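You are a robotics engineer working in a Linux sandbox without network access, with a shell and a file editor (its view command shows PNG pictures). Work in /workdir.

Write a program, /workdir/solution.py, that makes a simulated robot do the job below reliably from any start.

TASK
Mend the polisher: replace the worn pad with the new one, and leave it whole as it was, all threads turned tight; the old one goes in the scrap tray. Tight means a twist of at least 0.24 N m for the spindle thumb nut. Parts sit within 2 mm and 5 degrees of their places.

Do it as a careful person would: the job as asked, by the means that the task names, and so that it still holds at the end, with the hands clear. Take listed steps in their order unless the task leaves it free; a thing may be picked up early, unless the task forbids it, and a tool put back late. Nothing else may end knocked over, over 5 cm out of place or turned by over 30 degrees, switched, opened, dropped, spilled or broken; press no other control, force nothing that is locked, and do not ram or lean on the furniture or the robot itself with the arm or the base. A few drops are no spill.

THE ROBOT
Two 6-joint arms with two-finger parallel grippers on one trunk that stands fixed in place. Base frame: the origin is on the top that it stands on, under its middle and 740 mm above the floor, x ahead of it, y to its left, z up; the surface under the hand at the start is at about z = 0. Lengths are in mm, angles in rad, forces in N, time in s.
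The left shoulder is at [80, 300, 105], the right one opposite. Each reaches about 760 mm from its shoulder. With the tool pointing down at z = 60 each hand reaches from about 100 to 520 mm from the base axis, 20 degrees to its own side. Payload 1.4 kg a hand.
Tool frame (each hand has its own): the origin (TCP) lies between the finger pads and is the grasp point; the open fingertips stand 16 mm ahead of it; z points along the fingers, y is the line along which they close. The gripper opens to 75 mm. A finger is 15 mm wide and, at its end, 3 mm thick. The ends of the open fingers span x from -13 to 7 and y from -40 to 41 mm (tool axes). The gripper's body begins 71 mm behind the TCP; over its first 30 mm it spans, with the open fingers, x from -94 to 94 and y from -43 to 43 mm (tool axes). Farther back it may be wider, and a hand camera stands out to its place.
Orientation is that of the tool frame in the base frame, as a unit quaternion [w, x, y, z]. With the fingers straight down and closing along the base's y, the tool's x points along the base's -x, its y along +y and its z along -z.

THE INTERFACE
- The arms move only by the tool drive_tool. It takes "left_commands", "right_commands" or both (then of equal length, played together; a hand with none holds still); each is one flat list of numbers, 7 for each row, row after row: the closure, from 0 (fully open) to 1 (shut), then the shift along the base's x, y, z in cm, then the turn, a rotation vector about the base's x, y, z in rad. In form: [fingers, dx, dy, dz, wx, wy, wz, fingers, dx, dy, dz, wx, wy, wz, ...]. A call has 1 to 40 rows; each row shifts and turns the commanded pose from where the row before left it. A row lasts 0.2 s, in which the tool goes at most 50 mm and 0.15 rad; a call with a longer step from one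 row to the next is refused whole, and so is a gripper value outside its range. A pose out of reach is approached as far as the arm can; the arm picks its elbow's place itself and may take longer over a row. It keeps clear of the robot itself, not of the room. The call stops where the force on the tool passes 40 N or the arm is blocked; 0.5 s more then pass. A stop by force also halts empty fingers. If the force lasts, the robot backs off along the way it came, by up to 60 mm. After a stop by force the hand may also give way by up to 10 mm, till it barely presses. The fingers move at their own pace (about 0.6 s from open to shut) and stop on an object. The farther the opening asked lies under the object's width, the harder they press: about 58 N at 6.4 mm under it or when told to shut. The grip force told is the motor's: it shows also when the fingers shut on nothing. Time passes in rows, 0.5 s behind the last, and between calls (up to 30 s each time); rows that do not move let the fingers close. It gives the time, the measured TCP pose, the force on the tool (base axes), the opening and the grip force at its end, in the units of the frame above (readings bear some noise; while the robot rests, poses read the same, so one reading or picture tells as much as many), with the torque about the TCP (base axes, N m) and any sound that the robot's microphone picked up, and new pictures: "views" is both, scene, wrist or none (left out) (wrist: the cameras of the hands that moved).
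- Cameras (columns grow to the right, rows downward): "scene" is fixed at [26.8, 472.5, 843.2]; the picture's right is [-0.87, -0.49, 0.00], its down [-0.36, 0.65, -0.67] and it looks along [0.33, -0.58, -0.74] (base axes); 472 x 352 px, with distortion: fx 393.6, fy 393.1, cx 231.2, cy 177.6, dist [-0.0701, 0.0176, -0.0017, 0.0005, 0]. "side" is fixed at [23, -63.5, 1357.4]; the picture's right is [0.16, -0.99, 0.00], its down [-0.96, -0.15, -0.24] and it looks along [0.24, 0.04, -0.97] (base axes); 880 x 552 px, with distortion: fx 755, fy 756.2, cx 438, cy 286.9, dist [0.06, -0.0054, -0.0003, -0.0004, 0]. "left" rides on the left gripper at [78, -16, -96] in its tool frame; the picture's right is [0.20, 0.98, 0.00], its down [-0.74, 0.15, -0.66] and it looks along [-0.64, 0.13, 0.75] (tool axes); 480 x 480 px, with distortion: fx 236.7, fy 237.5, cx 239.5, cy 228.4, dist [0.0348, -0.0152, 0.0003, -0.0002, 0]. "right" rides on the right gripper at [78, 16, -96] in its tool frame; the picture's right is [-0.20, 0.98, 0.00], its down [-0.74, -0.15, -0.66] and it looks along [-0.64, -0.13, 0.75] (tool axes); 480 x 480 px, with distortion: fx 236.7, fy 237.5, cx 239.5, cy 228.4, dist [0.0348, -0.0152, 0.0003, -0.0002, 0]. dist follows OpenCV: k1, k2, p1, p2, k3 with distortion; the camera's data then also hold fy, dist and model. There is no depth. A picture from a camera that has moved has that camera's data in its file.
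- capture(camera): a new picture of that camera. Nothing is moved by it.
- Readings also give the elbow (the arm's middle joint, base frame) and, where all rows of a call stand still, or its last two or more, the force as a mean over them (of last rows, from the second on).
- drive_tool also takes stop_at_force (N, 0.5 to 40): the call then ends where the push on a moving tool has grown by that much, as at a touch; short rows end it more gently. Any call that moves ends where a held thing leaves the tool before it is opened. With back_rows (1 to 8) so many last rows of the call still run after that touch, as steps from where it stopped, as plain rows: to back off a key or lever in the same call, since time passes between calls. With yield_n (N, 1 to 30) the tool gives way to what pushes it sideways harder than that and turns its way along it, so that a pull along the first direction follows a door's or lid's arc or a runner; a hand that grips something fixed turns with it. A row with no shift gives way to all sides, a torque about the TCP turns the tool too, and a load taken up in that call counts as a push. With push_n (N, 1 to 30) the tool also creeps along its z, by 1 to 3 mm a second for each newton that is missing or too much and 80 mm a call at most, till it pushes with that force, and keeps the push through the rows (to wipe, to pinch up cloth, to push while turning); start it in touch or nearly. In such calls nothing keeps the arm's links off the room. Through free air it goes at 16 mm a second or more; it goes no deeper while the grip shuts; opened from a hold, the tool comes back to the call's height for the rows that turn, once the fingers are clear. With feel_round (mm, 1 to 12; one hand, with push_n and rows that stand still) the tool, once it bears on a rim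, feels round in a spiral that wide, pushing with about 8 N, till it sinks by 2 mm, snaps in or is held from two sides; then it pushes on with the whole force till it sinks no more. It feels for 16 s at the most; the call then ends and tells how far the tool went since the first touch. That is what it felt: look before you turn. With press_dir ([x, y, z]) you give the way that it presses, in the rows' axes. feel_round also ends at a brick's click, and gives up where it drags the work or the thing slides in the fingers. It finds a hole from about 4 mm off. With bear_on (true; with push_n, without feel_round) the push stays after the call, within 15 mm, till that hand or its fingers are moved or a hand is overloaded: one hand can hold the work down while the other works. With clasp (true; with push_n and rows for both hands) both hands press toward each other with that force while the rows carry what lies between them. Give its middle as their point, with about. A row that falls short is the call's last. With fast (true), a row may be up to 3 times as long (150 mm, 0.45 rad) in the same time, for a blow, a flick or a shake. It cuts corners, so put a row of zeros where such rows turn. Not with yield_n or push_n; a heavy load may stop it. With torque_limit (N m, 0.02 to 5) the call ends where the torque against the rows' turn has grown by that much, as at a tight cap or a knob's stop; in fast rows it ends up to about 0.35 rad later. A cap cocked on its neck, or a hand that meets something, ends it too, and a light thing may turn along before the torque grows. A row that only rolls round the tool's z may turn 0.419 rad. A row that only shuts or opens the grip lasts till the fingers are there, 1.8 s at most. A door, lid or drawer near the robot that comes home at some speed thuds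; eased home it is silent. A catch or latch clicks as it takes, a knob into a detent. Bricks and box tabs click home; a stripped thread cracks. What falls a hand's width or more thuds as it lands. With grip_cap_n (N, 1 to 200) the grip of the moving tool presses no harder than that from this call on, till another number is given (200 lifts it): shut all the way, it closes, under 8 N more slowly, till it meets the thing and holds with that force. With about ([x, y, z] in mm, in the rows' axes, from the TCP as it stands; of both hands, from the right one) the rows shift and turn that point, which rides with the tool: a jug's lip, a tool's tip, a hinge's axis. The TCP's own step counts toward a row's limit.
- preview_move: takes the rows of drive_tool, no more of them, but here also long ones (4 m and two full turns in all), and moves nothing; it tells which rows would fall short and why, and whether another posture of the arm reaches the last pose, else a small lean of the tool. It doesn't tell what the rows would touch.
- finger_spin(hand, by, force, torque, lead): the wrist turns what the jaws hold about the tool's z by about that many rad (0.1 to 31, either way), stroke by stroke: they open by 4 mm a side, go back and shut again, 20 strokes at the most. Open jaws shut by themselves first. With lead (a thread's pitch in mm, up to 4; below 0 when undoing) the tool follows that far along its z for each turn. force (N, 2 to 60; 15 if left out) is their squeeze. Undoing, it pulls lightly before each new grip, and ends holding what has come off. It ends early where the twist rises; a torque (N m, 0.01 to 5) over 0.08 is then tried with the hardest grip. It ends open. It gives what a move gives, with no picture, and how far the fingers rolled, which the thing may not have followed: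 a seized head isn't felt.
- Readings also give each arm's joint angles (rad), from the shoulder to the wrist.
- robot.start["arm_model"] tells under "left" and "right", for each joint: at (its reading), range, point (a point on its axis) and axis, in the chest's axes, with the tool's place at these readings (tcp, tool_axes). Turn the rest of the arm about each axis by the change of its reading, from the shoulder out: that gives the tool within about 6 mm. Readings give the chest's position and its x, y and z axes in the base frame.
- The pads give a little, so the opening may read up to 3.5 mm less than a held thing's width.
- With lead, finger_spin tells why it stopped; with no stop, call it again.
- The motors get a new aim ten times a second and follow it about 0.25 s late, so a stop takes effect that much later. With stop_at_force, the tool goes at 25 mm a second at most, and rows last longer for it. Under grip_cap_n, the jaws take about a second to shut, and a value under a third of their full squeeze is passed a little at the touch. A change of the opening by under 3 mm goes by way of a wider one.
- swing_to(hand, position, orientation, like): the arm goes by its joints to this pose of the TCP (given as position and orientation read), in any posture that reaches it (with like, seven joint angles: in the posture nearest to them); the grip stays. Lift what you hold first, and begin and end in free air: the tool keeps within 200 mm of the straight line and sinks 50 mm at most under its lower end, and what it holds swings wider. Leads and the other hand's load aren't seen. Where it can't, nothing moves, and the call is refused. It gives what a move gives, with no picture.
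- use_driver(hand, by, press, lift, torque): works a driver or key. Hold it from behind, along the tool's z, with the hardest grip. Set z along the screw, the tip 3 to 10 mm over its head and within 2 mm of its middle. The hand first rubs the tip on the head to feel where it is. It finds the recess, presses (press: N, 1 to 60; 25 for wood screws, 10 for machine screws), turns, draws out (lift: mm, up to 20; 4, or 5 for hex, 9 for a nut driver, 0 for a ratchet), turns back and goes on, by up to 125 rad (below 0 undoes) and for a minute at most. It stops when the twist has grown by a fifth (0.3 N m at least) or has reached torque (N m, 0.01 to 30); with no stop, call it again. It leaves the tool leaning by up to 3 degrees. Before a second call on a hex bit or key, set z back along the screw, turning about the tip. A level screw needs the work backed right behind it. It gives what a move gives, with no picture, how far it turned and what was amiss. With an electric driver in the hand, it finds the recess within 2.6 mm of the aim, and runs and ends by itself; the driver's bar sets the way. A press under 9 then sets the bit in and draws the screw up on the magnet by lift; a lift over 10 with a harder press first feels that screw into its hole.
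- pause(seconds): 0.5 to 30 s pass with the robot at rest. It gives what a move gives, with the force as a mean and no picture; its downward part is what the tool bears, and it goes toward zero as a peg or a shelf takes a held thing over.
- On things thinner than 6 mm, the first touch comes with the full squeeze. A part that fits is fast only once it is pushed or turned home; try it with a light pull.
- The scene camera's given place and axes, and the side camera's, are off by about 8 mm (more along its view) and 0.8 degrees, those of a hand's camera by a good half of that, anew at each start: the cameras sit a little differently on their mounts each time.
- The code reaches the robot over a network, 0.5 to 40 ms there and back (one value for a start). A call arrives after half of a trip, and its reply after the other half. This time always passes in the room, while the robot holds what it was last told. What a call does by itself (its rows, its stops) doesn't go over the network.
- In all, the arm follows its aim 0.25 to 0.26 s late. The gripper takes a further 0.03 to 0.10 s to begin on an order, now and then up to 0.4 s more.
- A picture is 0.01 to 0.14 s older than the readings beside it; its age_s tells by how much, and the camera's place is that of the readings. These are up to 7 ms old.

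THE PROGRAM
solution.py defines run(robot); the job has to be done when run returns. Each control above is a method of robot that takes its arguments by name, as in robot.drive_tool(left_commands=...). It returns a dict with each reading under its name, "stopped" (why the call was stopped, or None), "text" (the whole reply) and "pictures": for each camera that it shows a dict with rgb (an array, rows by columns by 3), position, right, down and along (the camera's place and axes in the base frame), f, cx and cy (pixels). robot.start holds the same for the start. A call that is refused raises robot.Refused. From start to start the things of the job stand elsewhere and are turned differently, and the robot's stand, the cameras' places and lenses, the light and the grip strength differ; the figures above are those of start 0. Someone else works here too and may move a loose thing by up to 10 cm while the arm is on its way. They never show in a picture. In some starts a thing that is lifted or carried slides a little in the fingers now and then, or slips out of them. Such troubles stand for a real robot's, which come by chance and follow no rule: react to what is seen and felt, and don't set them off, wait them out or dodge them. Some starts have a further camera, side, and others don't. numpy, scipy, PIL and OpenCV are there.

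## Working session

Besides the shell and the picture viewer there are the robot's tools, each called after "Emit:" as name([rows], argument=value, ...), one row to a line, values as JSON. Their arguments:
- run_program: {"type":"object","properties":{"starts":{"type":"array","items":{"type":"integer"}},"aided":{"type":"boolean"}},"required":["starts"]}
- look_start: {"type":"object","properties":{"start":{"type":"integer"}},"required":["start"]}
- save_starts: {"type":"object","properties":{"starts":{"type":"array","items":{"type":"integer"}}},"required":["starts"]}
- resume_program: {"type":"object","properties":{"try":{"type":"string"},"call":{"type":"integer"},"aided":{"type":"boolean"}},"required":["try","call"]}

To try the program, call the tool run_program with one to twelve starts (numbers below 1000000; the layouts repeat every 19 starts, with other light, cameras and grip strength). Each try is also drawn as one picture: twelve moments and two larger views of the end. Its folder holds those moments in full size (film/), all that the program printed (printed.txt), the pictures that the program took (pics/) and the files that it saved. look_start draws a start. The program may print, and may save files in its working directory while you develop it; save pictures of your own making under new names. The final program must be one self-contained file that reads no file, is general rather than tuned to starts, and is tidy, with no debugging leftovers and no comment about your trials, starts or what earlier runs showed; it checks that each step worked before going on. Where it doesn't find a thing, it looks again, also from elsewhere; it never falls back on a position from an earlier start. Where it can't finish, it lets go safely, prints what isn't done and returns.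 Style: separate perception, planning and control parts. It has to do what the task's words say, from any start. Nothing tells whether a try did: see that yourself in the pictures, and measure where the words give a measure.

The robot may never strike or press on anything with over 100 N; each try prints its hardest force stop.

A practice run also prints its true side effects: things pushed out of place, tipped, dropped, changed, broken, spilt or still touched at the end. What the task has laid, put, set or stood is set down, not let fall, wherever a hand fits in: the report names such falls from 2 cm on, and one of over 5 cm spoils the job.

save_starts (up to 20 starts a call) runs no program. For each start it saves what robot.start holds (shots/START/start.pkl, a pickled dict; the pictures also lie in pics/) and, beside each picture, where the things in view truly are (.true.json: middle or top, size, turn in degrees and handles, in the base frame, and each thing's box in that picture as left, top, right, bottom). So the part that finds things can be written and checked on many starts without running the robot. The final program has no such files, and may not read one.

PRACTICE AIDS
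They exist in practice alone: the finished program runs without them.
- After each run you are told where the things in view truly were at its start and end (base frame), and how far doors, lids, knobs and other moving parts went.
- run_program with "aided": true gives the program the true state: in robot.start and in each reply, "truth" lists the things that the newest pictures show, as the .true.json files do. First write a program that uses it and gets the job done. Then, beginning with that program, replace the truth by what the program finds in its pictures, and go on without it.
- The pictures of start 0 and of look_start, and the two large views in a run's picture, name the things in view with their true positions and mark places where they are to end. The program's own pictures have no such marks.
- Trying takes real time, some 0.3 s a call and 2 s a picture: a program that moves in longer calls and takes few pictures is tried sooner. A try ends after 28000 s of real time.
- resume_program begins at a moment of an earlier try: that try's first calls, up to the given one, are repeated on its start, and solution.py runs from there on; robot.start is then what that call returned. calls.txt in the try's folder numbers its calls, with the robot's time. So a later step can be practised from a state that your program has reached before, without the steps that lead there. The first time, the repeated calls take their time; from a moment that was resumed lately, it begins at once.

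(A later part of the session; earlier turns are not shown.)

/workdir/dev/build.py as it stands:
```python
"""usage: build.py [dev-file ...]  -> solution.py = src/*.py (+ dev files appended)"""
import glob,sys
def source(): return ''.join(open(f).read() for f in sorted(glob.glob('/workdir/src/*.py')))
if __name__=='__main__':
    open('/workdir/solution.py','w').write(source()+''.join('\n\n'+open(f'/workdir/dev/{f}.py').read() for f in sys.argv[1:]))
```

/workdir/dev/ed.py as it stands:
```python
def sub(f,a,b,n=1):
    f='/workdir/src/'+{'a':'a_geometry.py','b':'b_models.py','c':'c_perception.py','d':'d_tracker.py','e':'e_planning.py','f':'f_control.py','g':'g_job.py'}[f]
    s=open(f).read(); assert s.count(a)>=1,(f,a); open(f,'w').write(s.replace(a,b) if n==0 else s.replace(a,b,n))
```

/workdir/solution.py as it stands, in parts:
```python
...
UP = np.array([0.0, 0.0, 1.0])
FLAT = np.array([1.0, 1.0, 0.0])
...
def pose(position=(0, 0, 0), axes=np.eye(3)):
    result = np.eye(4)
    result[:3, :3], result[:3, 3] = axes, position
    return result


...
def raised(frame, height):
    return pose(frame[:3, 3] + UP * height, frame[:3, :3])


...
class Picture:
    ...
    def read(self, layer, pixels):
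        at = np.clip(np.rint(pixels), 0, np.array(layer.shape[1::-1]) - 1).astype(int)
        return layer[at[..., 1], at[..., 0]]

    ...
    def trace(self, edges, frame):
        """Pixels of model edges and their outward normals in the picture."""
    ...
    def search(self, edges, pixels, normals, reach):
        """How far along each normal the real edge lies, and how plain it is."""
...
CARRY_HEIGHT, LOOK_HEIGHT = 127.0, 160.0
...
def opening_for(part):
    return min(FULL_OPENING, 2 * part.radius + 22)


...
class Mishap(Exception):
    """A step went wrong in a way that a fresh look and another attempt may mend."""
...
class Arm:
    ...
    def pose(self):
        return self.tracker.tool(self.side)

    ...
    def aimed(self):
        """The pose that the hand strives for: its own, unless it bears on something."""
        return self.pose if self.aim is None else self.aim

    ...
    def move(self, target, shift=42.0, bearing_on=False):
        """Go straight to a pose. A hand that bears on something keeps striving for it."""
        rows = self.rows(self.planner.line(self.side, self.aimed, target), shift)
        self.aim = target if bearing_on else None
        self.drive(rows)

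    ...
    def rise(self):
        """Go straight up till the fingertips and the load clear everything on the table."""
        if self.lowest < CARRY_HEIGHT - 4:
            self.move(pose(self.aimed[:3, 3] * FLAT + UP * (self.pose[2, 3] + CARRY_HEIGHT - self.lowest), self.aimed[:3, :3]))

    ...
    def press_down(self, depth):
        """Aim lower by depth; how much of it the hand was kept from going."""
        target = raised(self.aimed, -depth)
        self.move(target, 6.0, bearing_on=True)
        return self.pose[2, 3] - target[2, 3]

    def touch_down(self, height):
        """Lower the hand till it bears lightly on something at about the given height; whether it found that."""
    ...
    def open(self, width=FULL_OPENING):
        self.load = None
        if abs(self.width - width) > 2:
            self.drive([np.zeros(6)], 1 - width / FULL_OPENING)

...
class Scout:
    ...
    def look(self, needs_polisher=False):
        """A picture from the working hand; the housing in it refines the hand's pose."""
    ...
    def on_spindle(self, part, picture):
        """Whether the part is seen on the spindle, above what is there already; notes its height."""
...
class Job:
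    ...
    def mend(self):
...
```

```bash
cd /workdir; python - <<'E'
import glob,re,numpy as np
out=[]
for d in sorted(glob.glob('runs/01[3-6]_start*')):
    try: T=open(d+'/trace.txt').read().split('\n')
    except: continue
    last={}
    for l in T:
        m=re.search(r't=\S+ (\w) n=(\d+) c=(\S+) d=\[(.*?)\] w=(\S+) p=\[(.*?)\]',l)
        if not m: continue
        dd=np.array(m[4].split(),float); p=np.array(m[6].split(','),float)
        if m[1] in last and dd[2]>16 and np.hypot(*dd[:2])<2 and abs(float(m[5]))<.01 and int(m[2])<7 and p[2]>135: out.append((dd[2]-(p[2]-last[m[1]][2]),d[5:],l.split()[0],dd[2]))
        last[m[1]]=p
out.sort(reverse=True); print(len(out),np.percentile([o[0] for o in out],[50,90,99]).round(1)); print([(round(o[0],1),)+o[1:] for o in out[:12]])
E
python - <<'E'
import sys; sys.path.insert(0,'/workdir/dev')
from ed import sub
sub('a','from collections import namedtuple','from collections import Counter, namedtuple')
sub('f','''    """A step went wrong in a way that a fresh look and another attempt may mend."""
''','''    """A step went wrong in a way that a fresh look and another attempt may mend."""

    patience = 3  # how often the same thing may go wrong
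''')
sub('f','''    """A part has left the fingers."""
''','''    """A part has left the fingers."""

    patience = 8
''')
sub('f','''        """Go straight up till the fingertips and the load clear everything on the table."""
        if self.lowest < CARRY_HEIGHT - 4:
            self.move(pose(self.aimed[:3, 3] * FLAT + UP * (self.pose[2, 3] + CARRY_HEIGHT - self.lowest), self.aimed[:3, :3]))
''','''        """Go straight up till the fingertips and the load clear everything on the table. A load that sticks is let go."""
        if self.lowest < CARRY_HEIGHT - 4:
            target = raised(self.aimed, self.pose[2, 3] - self.aimed[2, 3] + CARRY_HEIGHT - self.lowest)
            self.move(target)
            if self.load and self.lowest < CARRY_HEIGHT - 13:
                part, self.aim = self.load, target
                self.move(self.pose, bearing_on=True)
                self.open(opening_for(part))
                raise Mishap(f"the {part.name} is stuck")
''')
sub('g','''        arm.touch_down(seat)
        if arm.lowest > seat + 3 and arm.press_down(6) and arm.lowest > seat + 4:
            raise Mishap(f"the {part.name} sticks on the spindle")
        arm.open(opening_for(part))
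        arm.rise()
        self.scout.on_spindle(part, self.scout.look())
''','''        if not arm.slide_down(seat):
            raise Mishap(f"the {part.name} sticks on the spindle")
        arm.open(opening_for(part))
        arm.rise()
        self.scout.on_spindle(part, self.scout.look())
''')
sub('f','''    def pull(self):''','''    def slide_down(self, height):
        """Push the load down to the given height, never hard; whether it got there."""
        while self.lowest > height + 16:
            if self.press_down(14) > 9:
                return False
        self.touch_down(height)
        if self.lowest > height + 3:
            self.press_down(6)
        return self.lowest < height + 4

    def pull(self):''')
sub('g','''        mishap = None
        for _ in range(48):''','''        mishap, setbacks = None, Counter()
        for _ in range(self.MOST_STEPS):''')
sub('g','''            except Mishap as error:
                print(f"Trying again: {error}.")
                mishap = error
''','''            except Mishap as error:
                mishap = error
                setbacks[str(error)] += 1
                if setbacks[str(error)] > error.patience:
                    raise
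                print(f"Trying again: {error}.")
''')
sub('g','''so that a mishap only costs a step."""
''','''so that a mishap only costs a step."""

    MOST_STEPS = 50
''')
E
python dev/build.py; awk 'length>122{print FILENAME":"FNR": "length}' src/*.py | tr '\n' ' '; python - <<'E'
import ast,re
s=open('/workdir/solution.py').read(); t=ast.parse(s)
names=set()
for n in ast.walk(t):
    if isinstance(n,(ast.FunctionDef,ast.ClassDef)): names.add(n.name)
    if isinstance(n,ast.Name) and isinstance(n.ctx,ast.Store) and n.id.isupper(): names.add(n.id)
    if isinstance(n,ast.alias): names.add(n.asname or n.name)
    if isinstance(n,ast.Attribute) and isinstance(n.ctx,ast.Store): names.add(n.attr)
print('unused',[n for n in names if len(re.findall(r'\b'+n+r'\b',s))<2]); print(len(s.split('\n')))
E
```

```text
717 [ 2.4 11.1 31.3]
[(np.float64(32.8), '016_start6', '#342', np.float64(110.7)), (np.float64(32.2), '016_start6', '#322', np.float64(110.5)), (np.float64(32.1), '016_start6', '#358', np.float64(110.5)), (np.float64(31.9), '016_start6', '#510', np.float64(110.3)), (np.float64(31.9), '016_start6', '#290', np.float64(110.7)), (np.float64(31.4), '016_start6', '#230', np.float64(110.3)), (np.float64(31.4), '016_start6', '#526', np.float64(110.6)), (np.float64(31.3), '016_start6', '#350', np.float64(110.1)), (np.float64(31.3), '016_start6', '#386', np.float64(110.0)), (np.float64(31.3), '016_start6', '#206', np.float64(110.3)), (np.float64(31.2), '016_start6', '#306', np.float64(110.4)), (np.float64(31.2), '016_start6', '#490', np.float64(110.5))]
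src/a_geometry.py:127: 123 src/c_perception.py:283: 125 src/c_perception.py:320: 130 src/d_tracker.py:31: 127 src/d_tracker.py:73: 124 src/e_planning.py:147: 135 src/g_job.py:96: 126 src/g_job.py:469: 124 unused []
1792
```

```bash
cd /workdir; ls; wc -l src/*.py solution.py; awk 'length>122{print FILENAME": "FNR": "length}' src/*.py
```

```text
data
dev
pics
runs
shots
solution.py
src
start0
   141 src/a_geometry.py
    48 src/b_models.py
   400 src/c_perception.py
    86 src/d_tracker.py
   281 src/e_planning.py
   242 src/f_control.py
   593 src/g_job.py
  1791 solution.py
  3582 total
src/a_geometry.py: 127: 123
src/c_perception.py: 283: 125
src/c_perception.py: 320: 130
src/d_tracker.py: 31: 127
src/d_tracker.py: 73: 124
src/e_planning.py: 147: 135
src/g_job.py: 96: 126
src/g_job.py: 469: 124
```

```bash
cd /workdir; cat src/g_job.py | head -330
```

```text
# =============================================================================
# The job
# =============================================================================

class Bench:
    """Where the things are, kept in step with the planner's room."""

    def __init__(self, planner):
        self.tracker, self.room = planner.tracker, planner.room
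        self.stack = {part: part.seat for part in OLD_STACK}
        self.lying, self.leaning, self.last_seen = {}, {}, {}
        self.tray = self.board = None
        self.nut_threaded, self.nut_tight = True, False

    def on_axis(self, height):
        return at_height(self.tracker.polisher()[:3, 3], height)

    def foot(self, part):
        return self.on_axis(self.stack[part]) if part in self.stack else self.lying.get(part)

    def stacked(self):
        return tuple(sorted(self.stack, key=self.stack.get))

    def stack_top(self, without=None):
        return max([NEW_PAD.seat] + [part.seat + part.height for part in self.stack if part is not without])

    def scrapped(self):
        return WORN_PAD in self.lying and self.in_tray(self.lying[WORN_PAD], WORN_PAD.radius - 6)

    def forget(self, part):
        if self.foot(part) is not None:
            self.last_seen[part] = self.foot(part)
        self.stack.pop(part, None)
        self.lying.pop(part, None)
        self.room.solids.pop(part.name, None)

    def note_stacked(self, part, height):
        self.forget(part)
        self.stack[part] = height

    def note_lying(self, part, foot):
        self.forget(part)
        self.lying[part] = foot
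        self.room.put(part.name, foot, radius=part.radius, top=foot[2] + part.height)

    def note_polisher(self):
        middle = self.on_axis(0)
        self.room.put(HOUSING.name, middle, self.tracker.state[2], np.subtract(HOUSING.half, 8), 8, HOUSING.top + 1)
        self.room.put("switch", middle, self.tracker.state[2], np.subtract(HOUSING.half, 8), 13, SWITCH_TOP)
        self.room.put("stack", middle, radius=28, top=SPINDLE_TIP)
        self.room.note_depth(HOUSING.name, middle[0] + HOUSING.half[0] + 1)

    def note_tray(self, place):
        for part, foot in list(self.lying.items()):
            if self.tray is not None and self.in_tray(foot):
                self.note_lying(part, foot + (place - self.tray[:3, 3]) * FLAT)
        self.tray = upright(place * FLAT, place[2])
        self.room.put(TRAY.name, place, place[2], np.subtract(TRAY.half, 2), top=TRAY.top, wall=4)
        self.room.put("tray floor", place, place[2], TRAY.half, top=-20)
        self.room.note_depth(TRAY.name, place[0] + TRAY.half[0] + 8.5)

    def note_neighbour(self, place):
        self.room.put(NEIGHBOUR.name, place, 0, NEIGHBOUR.half, 8, NEIGHBOUR.top + 5)
        self.room.note_depth(NEIGHBOUR.name, place[0] + NEIGHBOUR.half[0])

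    def note_board(self, middle):
        self.board = middle * FLAT
        self.room.put("board", middle, radius=70, top=BOARD_TOP)
        self.room.note_depth("board", middle[0] + 45)

    def in_tray(self, points, margin=0.0):
        return (np.abs(carry(inverse(self.tray), points)[..., :2]) < np.subtract(TRAY.half, 4 + margin)).all(-1)

    def feet_around(self, part, middle, reach):
        """Points at which a loose part could stand, on whatever lies under them."""
        feet = middle * FLAT + grid(around(reach, 2.5), around(reach, 2.5), [0])
        feet = feet[(length(feet - middle * FLAT) <= reach) & (feet[:, 0] > 20) & (feet[:, 0] < self.room.shelf + 30)
                    & (length(feet - self.on_axis(0)) > COLLAR_RADIUS)]
        for other, foot in self.lying.items():
            if other is not part:
                feet = feet[length(feet - foot * FLAT) > other.radius + part.radius - 6]
        if self.board is not None:
            feet[length(feet - self.board) < 56, 2] = BOARD_TOP
        if self.tray is not None:
            feet[self.in_tray(feet), 2] = TRAY_FLOOR
        overhang = (np.abs(carry(inverse(self.tracker.polisher()), feet)[:, :2]) - HOUSING.half).max(1)
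        feet[overhang < 6, 2] = HOUSING.top
        feet[length(feet * FLAT - self.on_axis(0)) < COLLAR_RADIUS + part.radius - 1, 2] = ON_COLLAR
        return feet

    def supports_around(self, part, middle, reach):
        """Points over which a part could lean: those on which it could stand, and those beside the spindle."""
        beside = grid(around(22, 2), around(22, 2), [0])
        return np.vstack([self.feet_around(part, middle, reach), self.on_axis(self.stack_top()) + beside[length(beside) > 8]])


class Scout:
    """Moves the cameras about and keeps the bench up to date."""

    def __init__(self, robot, hands, bench):
        self.robot, self.hands, self.bench = robot, hands, bench
        self.planner, self.tracker = hands.planner, bench.tracker
        self.overviews = []

    def look(self, needs_polisher=False):
        """A picture from the working hand; the housing in it refines the hand's pose."""
        arm = self.hands.working
        picture = arm.picture()
        covers = [part_points(part, height) for part, height in self.bench.stack.items()]
        covers.append(np.vstack([circle(8) * 18 + UP * NEW_PAD.seat, circle(8) * 5 + UP * SPINDLE_TIP]))
        if arm.load:
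            covers.append(carry(inverse(self.tracker.polisher()) @ arm.pose @ arm.hold, part_points(arm.load) * 1.1))
        if self.tracker.observe(picture, arm.side, covers):
            self.bench.note_polisher()
        elif needs_polisher:
            raise Astray("the polisher isn't seen where it was")
        return picture

    def fixed_views(self):
        cameras = [name for name in ("side", "scene") if name in self.robot.start["pictures"]]
        return [Picture(self.robot.capture(camera=name)["pictures"][name]) for name in cameras]

    def hand_views(self, spot=None):
        """Pictures from above, one viewpoint after another: of the given spot, then of the whole bench."""
        arms = [self.hands.working] if self.hands.working.load else self.hands.arms.values()
        for arm in sorted(arms, key=lambda arm: 0 if spot is None else length(spot - arm.chain.base)):
            mirror = np.sign(arm.chain.base[1])
            views = [(spot, turn) for turn in (0, 0.7, -0.7) if spot is not None]
            views += [(np.array([x, y * mirror, 0.0]), 0) for x, y in ((300, 230), (330, 80), (190, 120), (220, -30))]
            for middle, turn in views:
                view = self.planner.viewpoint(arm.side, middle, turn)
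                if view is not None:
                    self.hands.use(arm.side).rise()
                    arm.swing(view)
                    yield self.look()

    def survey(self):
        """Find the polisher, the tray and the new pad, and learn how each hand truly stands."""
        for side, arm in self.hands.arms.items():
            first, first_width = Picture(self.robot.start["pictures"][side]), arm.width
            arm.move(raised(arm.pose, max(CARRY_HEIGHT - arm.lowest, 10)))
            arm.swing(self.planner.rest(side))
            arm.open()
            second = Picture(self.robot.capture(camera=side)["pictures"][side])
            self.tracker.mounts[side] = fit_mount([first, second], [first_width, arm.width], self.tracker.mounts[side])
        fixed = self.fixed_views()
        self.locate_polisher(fixed, SIDES[::-1])
        for picture in fixed:
            align_camera(picture, self.tracker.state[:3])
        self.overviews = fixed + self.overviews
        self.bench.note_tray(self.find_block(TRAY, self.overviews))
        neighbour = best_block(NEIGHBOUR, self.overviews)
        if neighbour is not None:
            self.bench.note_neighbour(neighbour)
        self.find(NEW_PAD, self.overviews)
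        self.bench.note_board(self.bench.foot(NEW_PAD))
        self.bench.note_lying(NEW_PAD, at_height(self.bench.board, BOARD_TOP))

    def locate_polisher(self, pictures, sides):
        """Find the polisher roughly, then let each of the given hands see it from two viewpoints."""
        self.tracker.guess_polisher(self.find_block(HOUSING, pictures))
        self.bench.note_polisher()
        for side in sides:
            arm, seen = self.hands.use(side), []
            for turn in np.array([0, 0.5, -0.5, 0.25, -0.25]) * np.sign(arm.chain.base[1]):
                view = self.planner.viewpoint(side, self.bench.on_axis(0), turn) if len(seen) < 2 else None
                if view is not None:
                    arm.rise()
                    arm.swing(view)
                    with suppress(Astray):
                        seen.append(self.look(needs_polisher=True))
            if not seen:
                raise Unfinished(f"the {side} hand's camera doesn't find the polisher")
            self.overviews += seen

    def find_block(self, block, pictures, near=None):
        """A box's place, from the given pictures or else from new ones."""
        for batch in itertools.chain([pictures], ([picture] for picture in self.hand_views(near))):
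            place = best_block(block, batch)
            if place is not None:
                return place
        raise Unfinished(f"the {block.name} is nowhere to be seen")

    def sight(self, part, picture, middle, reach):
        """Merit and foot of the likeliest place of a loose part around a point."""
        return find_part(picture, part, self.bench.feet_around(part, middle, reach), 5, 4 if part is NEW_PAD else 1.5)

    def sight_leaning(self, part, pictures, middle):
        """The pose in which the pictures show a part leaning near a point, or None."""
        supports = self.bench.supports_around(part, middle, 180)
        sightings = [find_leaning(picture, part, supports) for picture in pictures]
        return confirmed_pose(part, pictures, [frame for merit, frame in sightings if merit > 0.3])

    def spot(self, part, middle, reach):
        """Whether a new picture shows a loose part around a point; notes its place, and the tray's if that is near."""
        picture = self.look()
        tray = best_block(TRAY, [picture]) if length((middle - self.bench.tray[:3, 3]) * FLAT) < reach + 90 else None
        if tray is not None:
            self.bench.note_tray(tray)
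        merit, foot = self.sight(part, picture, middle, reach)
        if merit > part.merit:
            self.bench.note_lying(part, foot)
        return merit > part.merit

    def confirm(self, part, reach):
        """Whether a loose part is still near its noted place, as far as a new picture can tell."""
        foot, side = self.bench.foot(part), self.hands.working.side
        eye = (self.tracker.tool(side) @ self.tracker.mounts[side])[:3, 3]
        return self.spot(part, foot, reach) or self.planner.room.hides(part.name, foot + UP * part.height, eye)

    def on_spindle(self, part, picture):
        """Whether the part is seen on the spindle, above what is there already; notes its height."""
        feet = self.bench.on_axis(0) + grid([0], [0], np.arange(self.bench.stack_top(part) - 1.5, SPINDLE_TIP - 3, 1.5))
        merit, foot = find_part(picture, part, feet, 0.7, 2)
        if merit < 0.25 or length(foot - self.bench.on_axis(foot[2])) > 3:
            return False
        self.bench.note_stacked(part, foot[2])
        return True

    def find(self, part, pictures=()):
        """Look for a part all over the bench, from one place after another till the sighting is sure."""
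        self.bench.forget(part)
        last, best, seen = self.bench.last_seen.get(part), (0.0, None), []
        for picture in itertools.chain(pictures, self.hand_views(last)):
            if last is not None and self.on_spindle(part, picture):
                return
            best = max(best, self.sight(part, picture, BENCH_MIDDLE, 480), key=merit_of)
            if best[0] > part.merit + 0.2:
                return self.bench.note_lying(part, best[1])
            seen.append(picture)
        frame = None if last is None else self.sight_leaning(part, seen, last)
        if frame is not None:
            self.bench.leaning[part] = frame
        elif best[0] > part.merit:
            self.bench.note_lying(part, best[1])
        else:
            raise Unfinished(f"the {part.name} is nowhere to be seen")

    def check_tray(self, picture):
        """Note the tray's place anew; whether the given picture showed it, so that the hand could stay where it is."""
        place = best_block(TRAY, [picture])
        self.bench.note_tray(self.find_block(TRAY, [], self.bench.tray[:3, 3]) if place is None else place)
        return place is not None

    def check_load(self, picture):
        """See how the held part sits in the fingers now, and mask it in the picture."""
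        arm = self.hands.working
        prior = spread(2, 1.5, 1.2, 0.02, 0.02, 0.001)
        fits = []
        for slid in ((0, 0, 0), (5, 0, 0), (-5, 0, 0), (0, 0, -4), (10, 0, 0), (-10, 0, 0)):
            if not fits or max(share for _, share in fits) < 0.65:
                fits.append(fit_part(picture, arm.load, arm.pose @ arm.hold @ pose(slid), prior, (9, 6, 4, 3, 2, 2)))
        frame, share = max(fits, key=lambda fit: fit[1])
        if share > 0.45:
            arm.hold = inverse(arm.pose) @ frame
        picture.open = picture.without([carry(inverse(picture.camera) @ arm.pose @ arm.hold, part_points(arm.load))])


class Carrier:
    """Picks parts up and sets them down on the table, in the tray or on the spindle."""

    def __init__(self, scout):
        self.scout, self.hands, self.bench, self.planner = scout, scout.hands, scout.bench, scout.planner
        self.parked = {}

    def goals(self, part):
        """Where the part belongs now, and places on the table for the time being."""
        bench = self.bench
        below = tuple(other for other in bench.stacked() if other is not part)
        goals = []
        if part is WORN_PAD:
            goals = [at_height(bench.tray[:3, 3], TRAY_FLOOR) - (nearer, 0, 0) for nearer in (0, 10, 18)]
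        elif part not in bench.stack and bench.scrapped() and (*below, part) == NEW_STACK[:len(below) + 1]:
            goals = [bench.on_axis(part.seat)]
        return goals, self.planner.free_spots(part, self.scout.overviews, (goals or [bench.on_axis(0)])[0])

    def plan(self, part):
        """How to take a part: for where it belongs, or for a stop on the table if that leaves much more room."""
        source, (goals, spots) = self.bench.foot(part), self.goals(part)
        direct = self.planner.pick(part, source, goals)
        if direct and length(source - self.parked.get(part, np.inf)) < 30:
            return direct
        return self.planner.pick(part, source, spots, direct.cost - 6 if direct else np.inf) or direct

    def reach(self, part, plan, foot):
        """Bring the planned hand over a part, open."""
        if plan is None:
            raise Unfinished(f"no hand can get at the {part.name}")
        arm = self.hands.use(plan.side)
        arm.rise()
        arm.open(opening_for(part))
        self.hands.hover(plan.hold, foot, plan.yaw)
        return arm

    def pick(self, part):
        """Take a part up, unless it turns out to lie elsewhere."""
        bench, plan = self.bench, self.plan(part)
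        arm = self.reach(part, plan, bench.foot(part))
        if part in bench.stack:
            self.scout.look(needs_polisher=True)
        elif not self.approach(arm, part, plan):
            return
        foot = bench.foot(part)
        by_touch = part.height < 20 and foot[2] < 20
        arm.settle(raised(tool_for(plan.hold, foot, plan.yaw), 4 * by_touch), tolerance=1.2)
        if by_touch and arm.touch_down(foot[2]):
            bench.note_lying(part, at_height(foot, arm.lowest))
        self.grasp(arm, part, plan)

    def approach(self, arm, part, plan):
        """Come down over a loose part, looking on the way; whether the plan still suits what is seen."""
        planned = self.bench.foot(part)

        def suits():
            foot = self.bench.foot(part)
            cost = self.planner.cost(plan.side, plan.hold, part, foot, plan.yaw)
            return length((foot - planned) * FLAT) < 15 and cost < plan.cost + 2

        seen = self.scout.confirm(part, 125)
        if seen and suits():
            arm.settle(raised(tool_for(plan.hold, self.bench.foot(part), plan.yaw), part.height + 6), tries=1)
            if not self.scout.confirm(part, 60):
                arm.rise()
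                seen = self.scout.confirm(part, 125)
        if not seen:
            self.bench.forget(part)
        return seen and suits()
```

```bash
cd /workdir; cat src/g_job.py | tail -n +331
```

```text
    def lay_flat(self, part):
        """Take a part that leans or stands on its edge, and set it on the table so that it tips onto its face."""
        frame = self.bench.leaning.pop(part)
        plan, tipping_hold = self.planner.tip_over(part, frame)
        arm = self.reach(part, plan, leaning_foot(part, frame))
        seen, share = fit_part(self.scout.look(), part, frame, spread(4, 4, 4, 0.1, 0.1, 0.001), (6, 4, 3, 2, 2))
        arm.settle(tool_for(plan.hold, leaning_foot(part, seen if share > 0.65 else frame), plan.yaw), tolerance=1.2)
        if not arm.shut_on(part):
            raise Mishap(f"the fingers didn't close on the {part.name}")
        arm.load, arm.hold = part, tipping_hold
        self.deliver(for_good=False)

    def grasp(self, arm, part, plan):
        foot = self.bench.foot(part)
        if not arm.shut_on(part, tries=1 if part in self.bench.lying else 3):
            if part in self.bench.lying:
                self.bench.forget(part)
            raise Mishap(f"the fingers didn't close on the {part.name}")
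        seen = inverse(arm.pose) @ upright(foot, plan.yaw)
        if part in self.bench.stack and not arm.pull():
            self.bench.nut_threaded |= part is NUT
            arm.open(opening_for(part))
            raise Mishap(f"the {part.name} doesn't come up")
        arm.load, arm.hold = part, nudge(plan.hold, step_between(plan.hold, seen) * [1, 0, 1, 0, 1, 0])
        self.bench.forget(part)

    def deliver(self, for_good=True):
        """Bring the held part to where it belongs if this hand can, else to the table."""
        arm = self.hands.working
        part = arm.load
        goals, spots = self.goals(part)
        for places in (goals if for_good else [], spots):
            cost, foot, yaw = self.planner.best_goal(arm.side, arm.hold, part, places)
            if cost < np.inf:
                self.hands.hover(arm.hold, foot, yaw)
                self.bench.last_seen[part] = self.parked[part] = foot
                if foot[2] > HOUSING.top:
                    return self.put_on_spindle(arm, part, yaw)
                return self.set_down(arm, part, foot, yaw)
        raise Unfinished(f"there is no place within reach for the {part.name}")

    def set_down(self, arm, part, foot, yaw):
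        into_tray, picture = self.bench.in_tray(foot), self.scout.look()
        self.scout.check_load(picture)
        if into_tray and not (self.scout.check_tray(picture) and self.bench.in_tray(foot, part.radius + 2)):
            return
        arm.settle(tool_for(arm.hold, foot + UP * 8, yaw), tolerance=2.5, tries=2)
        arm.touch_down(foot[2])
        foot = at_height(arm.foot, foot[2])
        if abs(arm.lowest - foot[2]) > 9:
            raise Blocked(f"the {part.name} doesn't come to rest on a flat place")
        arm.open(2 * part.radius + 10)
        arm.rise()
        self.scout.spot(part, foot, 25)

    def put_on_spindle(self, arm, part, yaw):
        bench = self.bench
        for aside in ((0, 0), (1.8, 0), (-1.8, 0), (0, 1.5), (0, -1.5), (3.4, 0), (-3.4, 0)):
            for attempt in range(4):
                self.scout.check_load(self.scout.look(needs_polisher=True))
                target = tool_for(arm.hold, carry(upright(bench.on_axis(SPINDLE_TIP + 4), yaw), (*aside, 0)), yaw)
                if attempt and arm.miss(target) < 0.8:
                    break
                arm.settle(target)
            arm.press_down(arm.lowest - SPINDLE_TIP + 8)
            if arm.lowest < SPINDLE_TIP - 3:
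                break
            arm.move(target)
        else:
            raise Mishap(f"the {part.name} doesn't go over the spindle")
        seat = THREAD_TOP if part is NUT else part.seat
        if not arm.slide_down(seat):
            raise Mishap(f"the {part.name} sticks on the spindle")
        arm.open(opening_for(part))
        arm.rise()
        self.scout.on_spindle(part, self.scout.look())


class Turner:
    """Works the nut along its thread, stroke by stroke."""

    RUNNING_GRIP, HARD_GRIP = 24, 55
    SEATED, ENOUGH, TIGHT = 0.2, 0.45, 0.56  # N m as read; the readings may be 0.2 off
    MOST_TURN = 75.0  # twice the thread's length

    def __init__(self, scout):
        self.scout, self.hands, self.bench, self.planner = scout, scout.hands, scout.bench, scout.planner
        self.stroke = None

    def tool(self, yaw):
        return tool_for(self.stroke.hold, self.bench.foot(NUT), yaw)

    def reach(self, direction, spots=()):
        """Bring a hand over the nut; returns it and the yaws of a stroke in the given direction."""
        self.stroke = self.planner.stroke(spots)
        if self.stroke is None:
            raise Unfinished("no hand can turn the nut")
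        arm, yaws = self.hands.use(self.stroke.side), self.stroke.yaws[::direction]
        arm.rise()
        arm.open(opening_for(NUT))
        self.hands.hover(self.stroke.hold, self.bench.foot(NUT), yaws[0])
        self.scout.look(needs_polisher=True)
        return arm, yaws

    def grip(self, arm, yaw, force):
        arm.settle(self.tool(yaw), tolerance=1.5, tries=2)
        if not arm.shut_on(NUT, force, tries=3):
            raise Mishap("the fingers didn't close on the nut")

    def wind(self, arm, yaws, push=0.0, **options):
        """Turn the gripped nut through the yaws, following it up or down its thread."""
        rise = THREAD_PITCH * (yaws[-1] - yaws[0]) / (2 * np.pi)
        self.bench.stack[NUT] = np.clip(self.bench.stack[NUT] + rise, NUT.seat, THREAD_TOP)
        arm.turn(self.planner.joints(arm.side, [raised(self.tool(yaw), -push) for yaw in yaws[1:]]), 0.28, **options)

    def wind_back(self, arm, yaws):
        """Let go and return to the first of the yaws."""
        now = np.argmin([length(step_between(arm.pose, self.tool(yaw))[3:]) for yaw in yaws])
        arm.open(opening_for(NUT))
        arm.turn(self.planner.joints(arm.side, [raised(self.tool(yaw), 2) for yaw in yaws[now::-1]]), 0.36)

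    def unscrew(self):
        """Turn the nut till a light pull lifts it; it is then in the fingers."""
        bench = self.bench
        arm, yaws = self.reach(1, self.planner.free_spots(NUT, self.scout.overviews, bench.on_axis(0)))
        bench.nut_tight, stiff = False, True
        for _ in range(int(self.MOST_TURN / np.ptp(yaws))):
            self.grip(arm, yaws[0], self.HARD_GRIP if stiff else self.RUNNING_GRIP)
            self.wind(arm, yaws)
            stiff = arm.twist < -self.SEATED
            hold = inverse(arm.pose) @ upright(bench.on_axis(THREAD_TOP), yaws[-1])
            if bench.stack[NUT] > THREAD_TOP - 0.5 and arm.pull():
                arm.load, arm.hold, bench.nut_threaded = NUT, hold, False
                return bench.forget(NUT)
            self.wind_back(arm, yaws)
        raise Mishap("the nut doesn't come off its thread")

    def screw_on(self):
        """Run the nut down till it meets the flange, and tighten it. A nut that binds above its seat is taken off again."""
        bench = self.bench
        arm, yaws = self.reach(-1)
        bench.nut_threaded, wanted = True, self.TIGHT
        for _ in range(int(self.MOST_TURN / np.ptp(yaws))):
            self.grip(arm, yaws[0], self.RUNNING_GRIP)
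            self.wind(arm, yaws, push=2.5, torque_limit=self.SEATED)
            seated = arm.reading["stopped"] or bench.stack[NUT] == NUT.seat and arm.twist > self.SEATED
            self.wind_back(arm, yaws)
            if seated:
                twist = self.tighten(arm, yaws)
                if twist > wanted:
                    break
                wanted = max(wanted - 0.05 * (twist > self.ENOUGH), self.ENOUGH)
                self.wind_back(arm, yaws)
        else:
            raise Mishap("the nut doesn't get tight")
        arm.open(opening_for(NUT))
        arm.rise()
        bench.nut_tight = True
        if self.scout.on_spindle(NUT, self.scout.look()) and bench.stack[NUT] > NUT.seat + 3:
            self.unscrew()

    def tighten(self, arm, yaws):
        """Turn on in small steps with a hard grip; returns the greatest twist that two readings in a row showed."""
        self.grip(arm, yaws[0], self.HARD_GRIP)
        twists = [0.0]
        for yaw in np.arange(yaws[0], yaws[-1], -0.05)[1:25]:
            if twists[-1] > self.TIGHT:
                arm.drive([np.zeros(6)])
            else:
                arm.move(self.tool(yaw), bearing_on=True)
            twists.append(arm.twist)
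            if min(twists[-2:]) > self.TIGHT or len(twists) > 10 and twists[-1] < self.SEATED:
                break
        return np.minimum(twists[:-1], twists[1:]).max()


class Job:
    """Does whatever the state of the bench calls for next, so that a mishap only costs a step."""

    MOST_STEPS = 50

    def __init__(self, robot):
        planner = Planner(Tracker(robot.start))
        self.hands, self.bench = Hands(robot, planner), Bench(planner)
        self.scout = Scout(robot, self.hands, self.bench)
        self.carrier, self.turner = Carrier(self.scout), Turner(self.scout)

    def next_step(self):
        bench, stack = self.bench, self.bench.stacked()
        missing = [part for part in (WORN_PAD, *NEW_STACK) if bench.foot(part) is None]
        if self.hands.working.load:
            return self.carrier.deliver
        if bench.leaning:
            return partial(self.carrier.lay_flat, next(iter(bench.leaning)))
        if missing:
            return partial(self.scout.find, missing[0])
        if stack != NEW_STACK[:len(stack)]:
            return self.turner.unscrew if bench.nut_threaded else partial(self.carrier.pick, stack[-1])
        if not bench.scrapped():
            strays = [part for part, foot in bench.lying.items() if bench.in_tray(foot)]
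            return partial(self.carrier.pick, (strays or [WORN_PAD])[0])
        if stack != NEW_STACK:
            return partial(self.carrier.pick, NEW_STACK[len(stack)])
        return None if bench.nut_tight else self.turner.screw_on

    def recover(self, mishap):
        arm = self.hands.working
        if isinstance(mishap, Blocked):
            arm.planner.bar(arm.pose)
        if not arm.load and arm.closure == 1:
            arm.open(max(arm.width + 10, opening_for(NUT)))
        arm.rise()
        if isinstance(mishap, Slip):
            self.bench.last_seen[mishap.part] = mishap.place * FLAT
        if isinstance(mishap, Astray):
            self.hands.withdraw()
            self.scout.locate_polisher(self.scout.fixed_views(), [arm.side])
        elif arm.load:
            self.carrier.deliver(for_good=False)

    def mend(self):
        self.scout.survey()
        mishap, setbacks = None, Counter()
        for _ in range(self.MOST_STEPS):
            try:
                if mishap:
                    self.recover(mishap)
                mishap, step = None, self.next_step()
                if step is None:
                    return
                step()
            except Mishap as error:
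                mishap = error
                setbacks[str(error)] += 1
                if setbacks[str(error)] > error.patience:
                    raise
                print(f"Trying again: {error}.")
        raise Unfinished("too many steps went wrong")

    def clear_hands(self):
        with suppress(Mishap, Unfinished):
            if self.hands.working.load:
                self.carrier.deliver(for_good=False)
        with suppress(Mishap):
            self.hands.working.open(max(self.hands.working.width, opening_for(NUT)))
            self.hands.withdraw()

    def undone(self):
        bench = self.bench
        checks = {"the worn pad isn't in the scrap tray": bench.scrapped(),
                  **{f"the {part.name} isn't on the spindle": part in bench.stack for part in NEW_STACK},
                  "the nut hasn't been tightened": bench.nut_tight}
        return [words for words, done in checks.items() if not done]


def run(robot):
    job = Job(robot)
    try:
        job.mend()
    except (Mishap, Unfinished) as error:
        print(f"Giving up: {error}.")
    job.clear_hands()
    print(f"Not done: {'; '.join(job.undone())}." if job.undone() else "The polisher is mended.")
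```

```bash
cd /workdir; cat src/f_control.py
```

```text
# =============================================================================
# Control
# =============================================================================

class Mishap(Exception):
    """A step went wrong in a way that a fresh look and another attempt may mend."""

    patience = 3  # how often the same thing may go wrong


class Slip(Mishap):
    """A part has left the fingers."""

    patience = 8

    def __init__(self, part, place):
        super().__init__(f"the {part.name} slipped out of the fingers")
        self.part, self.place = part, place


class Blocked(Mishap):
    """A hand has met something on its way."""


class Astray(Mishap):
    """The polisher has to be found anew."""


class Unfinished(Exception):
    """The job can't be taken any further."""


class Arm:
    """Moves one hand by true poses: paths of joint angles become rows of commands."""

    GRIP_FORCE = 30

    def __init__(self, robot, planner, side):
        self.robot, self.planner, self.tracker, self.side = robot, planner, planner.tracker, side
        self.chain = self.tracker.chains[side]
        self.reading = robot.start
        self.closure = 0.0
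        self.load = self.hold = self.aim = None

    @property
    def pose(self):
        return self.tracker.tool(self.side)

    @property
    def width(self):
        return self.reading[f"{self.side}_width"]

    @property
    def foot(self):
        """Where the foot of the held part is."""
        return (self.pose @ self.hold)[:3, 3]

    @property
    def aimed(self):
        """The pose that the hand strives for: its own, unless it bears on something."""
        return self.pose if self.aim is None else self.aim

    @property
    def lowest(self):
        """Height of the load's foot, or else of the fingertips."""
        return self.foot[2] if self.load else carry(self.pose, FINGER_END)[:, 2].min()

    @property
    def twist(self):
        """The torque with which the hand turns clockwise, as seen from above."""
        return self.reading[f"{self.side}_moment"][2]

    def grips(self, part):
        return abs(self.width + 0.7 - 2 * part.radius) < 2.2

    def drive(self, steps, closure=None, **options):
        """Play rows of [shift, turn]; fail on a stop that wasn't asked for and on a lost load."""
        self.closure = self.closure if closure is None else closure
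        rows = [[self.closure, *step[:3] / 10, *step[3:]] for step in np.array(steps, float)]
        for first in range(0, len(rows), 40):
            commands = {f"{self.side}_commands": [float(value) for value in np.ravel(rows[first:first + 40])]}
            try:
                self.reading = self.robot.drive_tool(**commands, **options)
            except self.robot.Refused as refusal:
                self.aim = None
                raise Mishap(f"a move was refused: {refusal}") from refusal
            self.tracker.note(self.reading)
            if self.load and self.width < 2 * self.load.radius - 5:
                slip, self.load, self.aim = Slip(self.load, self.foot), None, None
                raise slip
            if self.reading["stopped"]:
                self.aim = None
                if "torque" in self.reading["stopped"]:
                    return
                raise Blocked(f"the {self.side} arm was stopped ({self.reading['stopped']})")

    def rows(self, path, shift=42.0, turn=0.14):
        """Rows that follow a path of true joint angles, easing in and out, at most shift and turn a row."""
        if np.isnan(path).any():
            raise Mishap(f"the {self.side} arm doesn't reach that far")
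        read = path - self.tracker.offsets(self.side)
        frames = self.chain.forward(read)[0]
        steps = np.array([step_between(a, b) for a, b in zip(frames, frames[1:])])
        covered = np.r_[0, np.cumsum(np.maximum(length(steps[:, :3]) / shift, length(steps[:, 3:]) / turn) + 1e-9)]
        count = int(np.ceil(covered[-1] + 1.35))
        pace = np.minimum(1, np.minimum(0.6 + np.arange(count), 0.3 + 0.4 * np.arange(count)[::-1]))
        marks = np.r_[0, np.cumsum(pace)] / pace.sum() * covered[-1]
        frames = self.chain.forward(np.stack([np.interp(marks, covered, joint) for joint in read.T], 1))[0]
        return [step_between(a, b) for a, b in zip(frames, frames[1:])]

    def move(self, target, shift=42.0, bearing_on=False):
        """Go straight to a pose. A hand that bears on something keeps striving for it."""
        rows = self.rows(self.planner.line(self.side, self.aimed, target), shift)
        self.aim = target if bearing_on else None
        self.drive(rows)

    def settle(self, target, tolerance=0.6, tries=3):
        """Come to a pose from above, again and again till the hand is near enough."""
        for _ in range(tries):
            way_there, last_bit = self.planner.run_up(self.side, self.aimed, target)
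            self.aim = None
            self.drive(self.rows(way_there, 28.0) + self.rows(last_bit, 9.0))
            if self.pose[2, 3] - target[2, 3] > 7:
                self.aim = target
                raise Blocked(f"something is in the way of the {self.side} hand")
            if self.miss(target) < tolerance:
                return

    def miss(self, target):
        step = step_between(self.pose, target)
        return length(step * [1, 1, 0.6, 40, 40, 15])

    def rise(self):
        """Go straight up till the fingertips and the load clear everything on the table. A load that sticks is let go."""
        if self.lowest < CARRY_HEIGHT - 4:
            target = raised(self.aimed, self.pose[2, 3] - self.aimed[2, 3] + CARRY_HEIGHT - self.lowest)
            self.move(target)
            if self.load and self.lowest < CARRY_HEIGHT - 13:
                part, self.aim = self.load, target
                self.move(self.pose, bearing_on=True)
                self.open(opening_for(part))
                raise Mishap(f"the {part.name} is stuck")

    def swing(self, target):
        """Go from one raised pose to another."""
        near = finger_points(self.width)
        if self.load:
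            near = np.vstack([near, carry(self.hold, part_points(self.load))])
        first, last = self.planner.joints(self.side, [self.aimed, target])
        self.aim = None
        self.drive(self.rows(self.planner.swing(self.side, first, last, near)))

    def press_down(self, depth):
        """Aim lower by depth; how much of it the hand was kept from going."""
        target = raised(self.aimed, -depth)
        self.move(target, 6.0, bearing_on=True)
        return self.pose[2, 3] - target[2, 3]

    def touch_down(self, height):
        """Lower the hand till it bears lightly on something at about the given height; whether it found that."""
        lag = self.press_down(self.lowest - height + 4)
        while lag < 2.8 and self.lowest > height - 8:
            lag = self.press_down(3)
        if lag > 3.5:
            self.press_down(2 - lag)
        return lag >= 2.8

    def slide_down(self, height):
        """Push the load down to the given height, never hard; whether it got there."""
        while self.lowest > height + 16:
            if self.press_down(14) > 9:
                return False
        self.touch_down(height)
        if self.lowest > height + 3:
            self.press_down(6)
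        return self.lowest < height + 4

    def pull(self):
        """Pull up lightly; whether the hand came up. If it didn't, the pull is taken back."""
        before, level = self.pose, self.aimed
        self.move(raised(level, self.pose[2, 3] - level[2, 3] + 13), bearing_on=True)
        if self.pose[2, 3] - before[2, 3] > 5:
            return True
        self.move(level, bearing_on=True)
        return False

    def turn(self, path, pace, **options):
        """Follow a path of joint angles with at most pace (rad) a row, and keep striving for its end."""
        rows = self.rows(np.vstack([self.planner.joints(self.side, [self.aimed]), path]), turn=pace)
        self.aim = self.chain.forward(path[-1])[0]
        self.drive(rows, fast=pace > 0.15, **options)

    def open(self, width=FULL_OPENING):
        self.load = None
        if abs(self.width - width) > 2:
            self.drive([np.zeros(6)], 1 - width / FULL_OPENING)

    def shut_on(self, part, force=GRIP_FORCE, tries=1):
        """Grip the part. If the fingers meet the wider thing under it, they try again a little higher."""
        for left in reversed(range(tries)):
            self.drive([np.zeros(6)], 1.0, grip_cap_n=force)
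            if self.grips(part):
                return True
            too_wide = self.width > 2 * part.radius
            self.open(opening_for(part))
            if not (left and too_wide):
                break
            self.settle(raised(self.pose, 2.5), tries=1)
        return False

    def picture(self):
        """A picture from the hand's camera, placed by the tracker, with the gripper masked."""
        picture = Picture(self.robot.capture(camera=self.side)["pictures"][self.side])
        mount = self.tracker.mounts[self.side]
        picture.open = picture.without([carry(inverse(mount), cover) for cover in gripper_covers(self.width)])
        picture.camera = self.pose @ mount
        return picture


class Hands:
    """Both arms. One works at a time while the other is drawn back."""

    def __init__(self, robot, planner):
        self.planner = planner
        self.arms = {side: Arm(robot, planner, side) for side in SIDES}
        self.working = self.arms[SIDES[0]]

    def use(self, side):
        if self.working.side != side:
            self.withdraw()
        self.working = self.arms[side]
        return self.working

    def withdraw(self):
        self.working.rise()
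        self.working.swing(self.planner.rest(self.working.side))

    def hover(self, hold, foot, yaw):
        self.working.rise()
        self.working.swing(tool_for(hold, at_height(foot, CARRY_HEIGHT), yaw))
```

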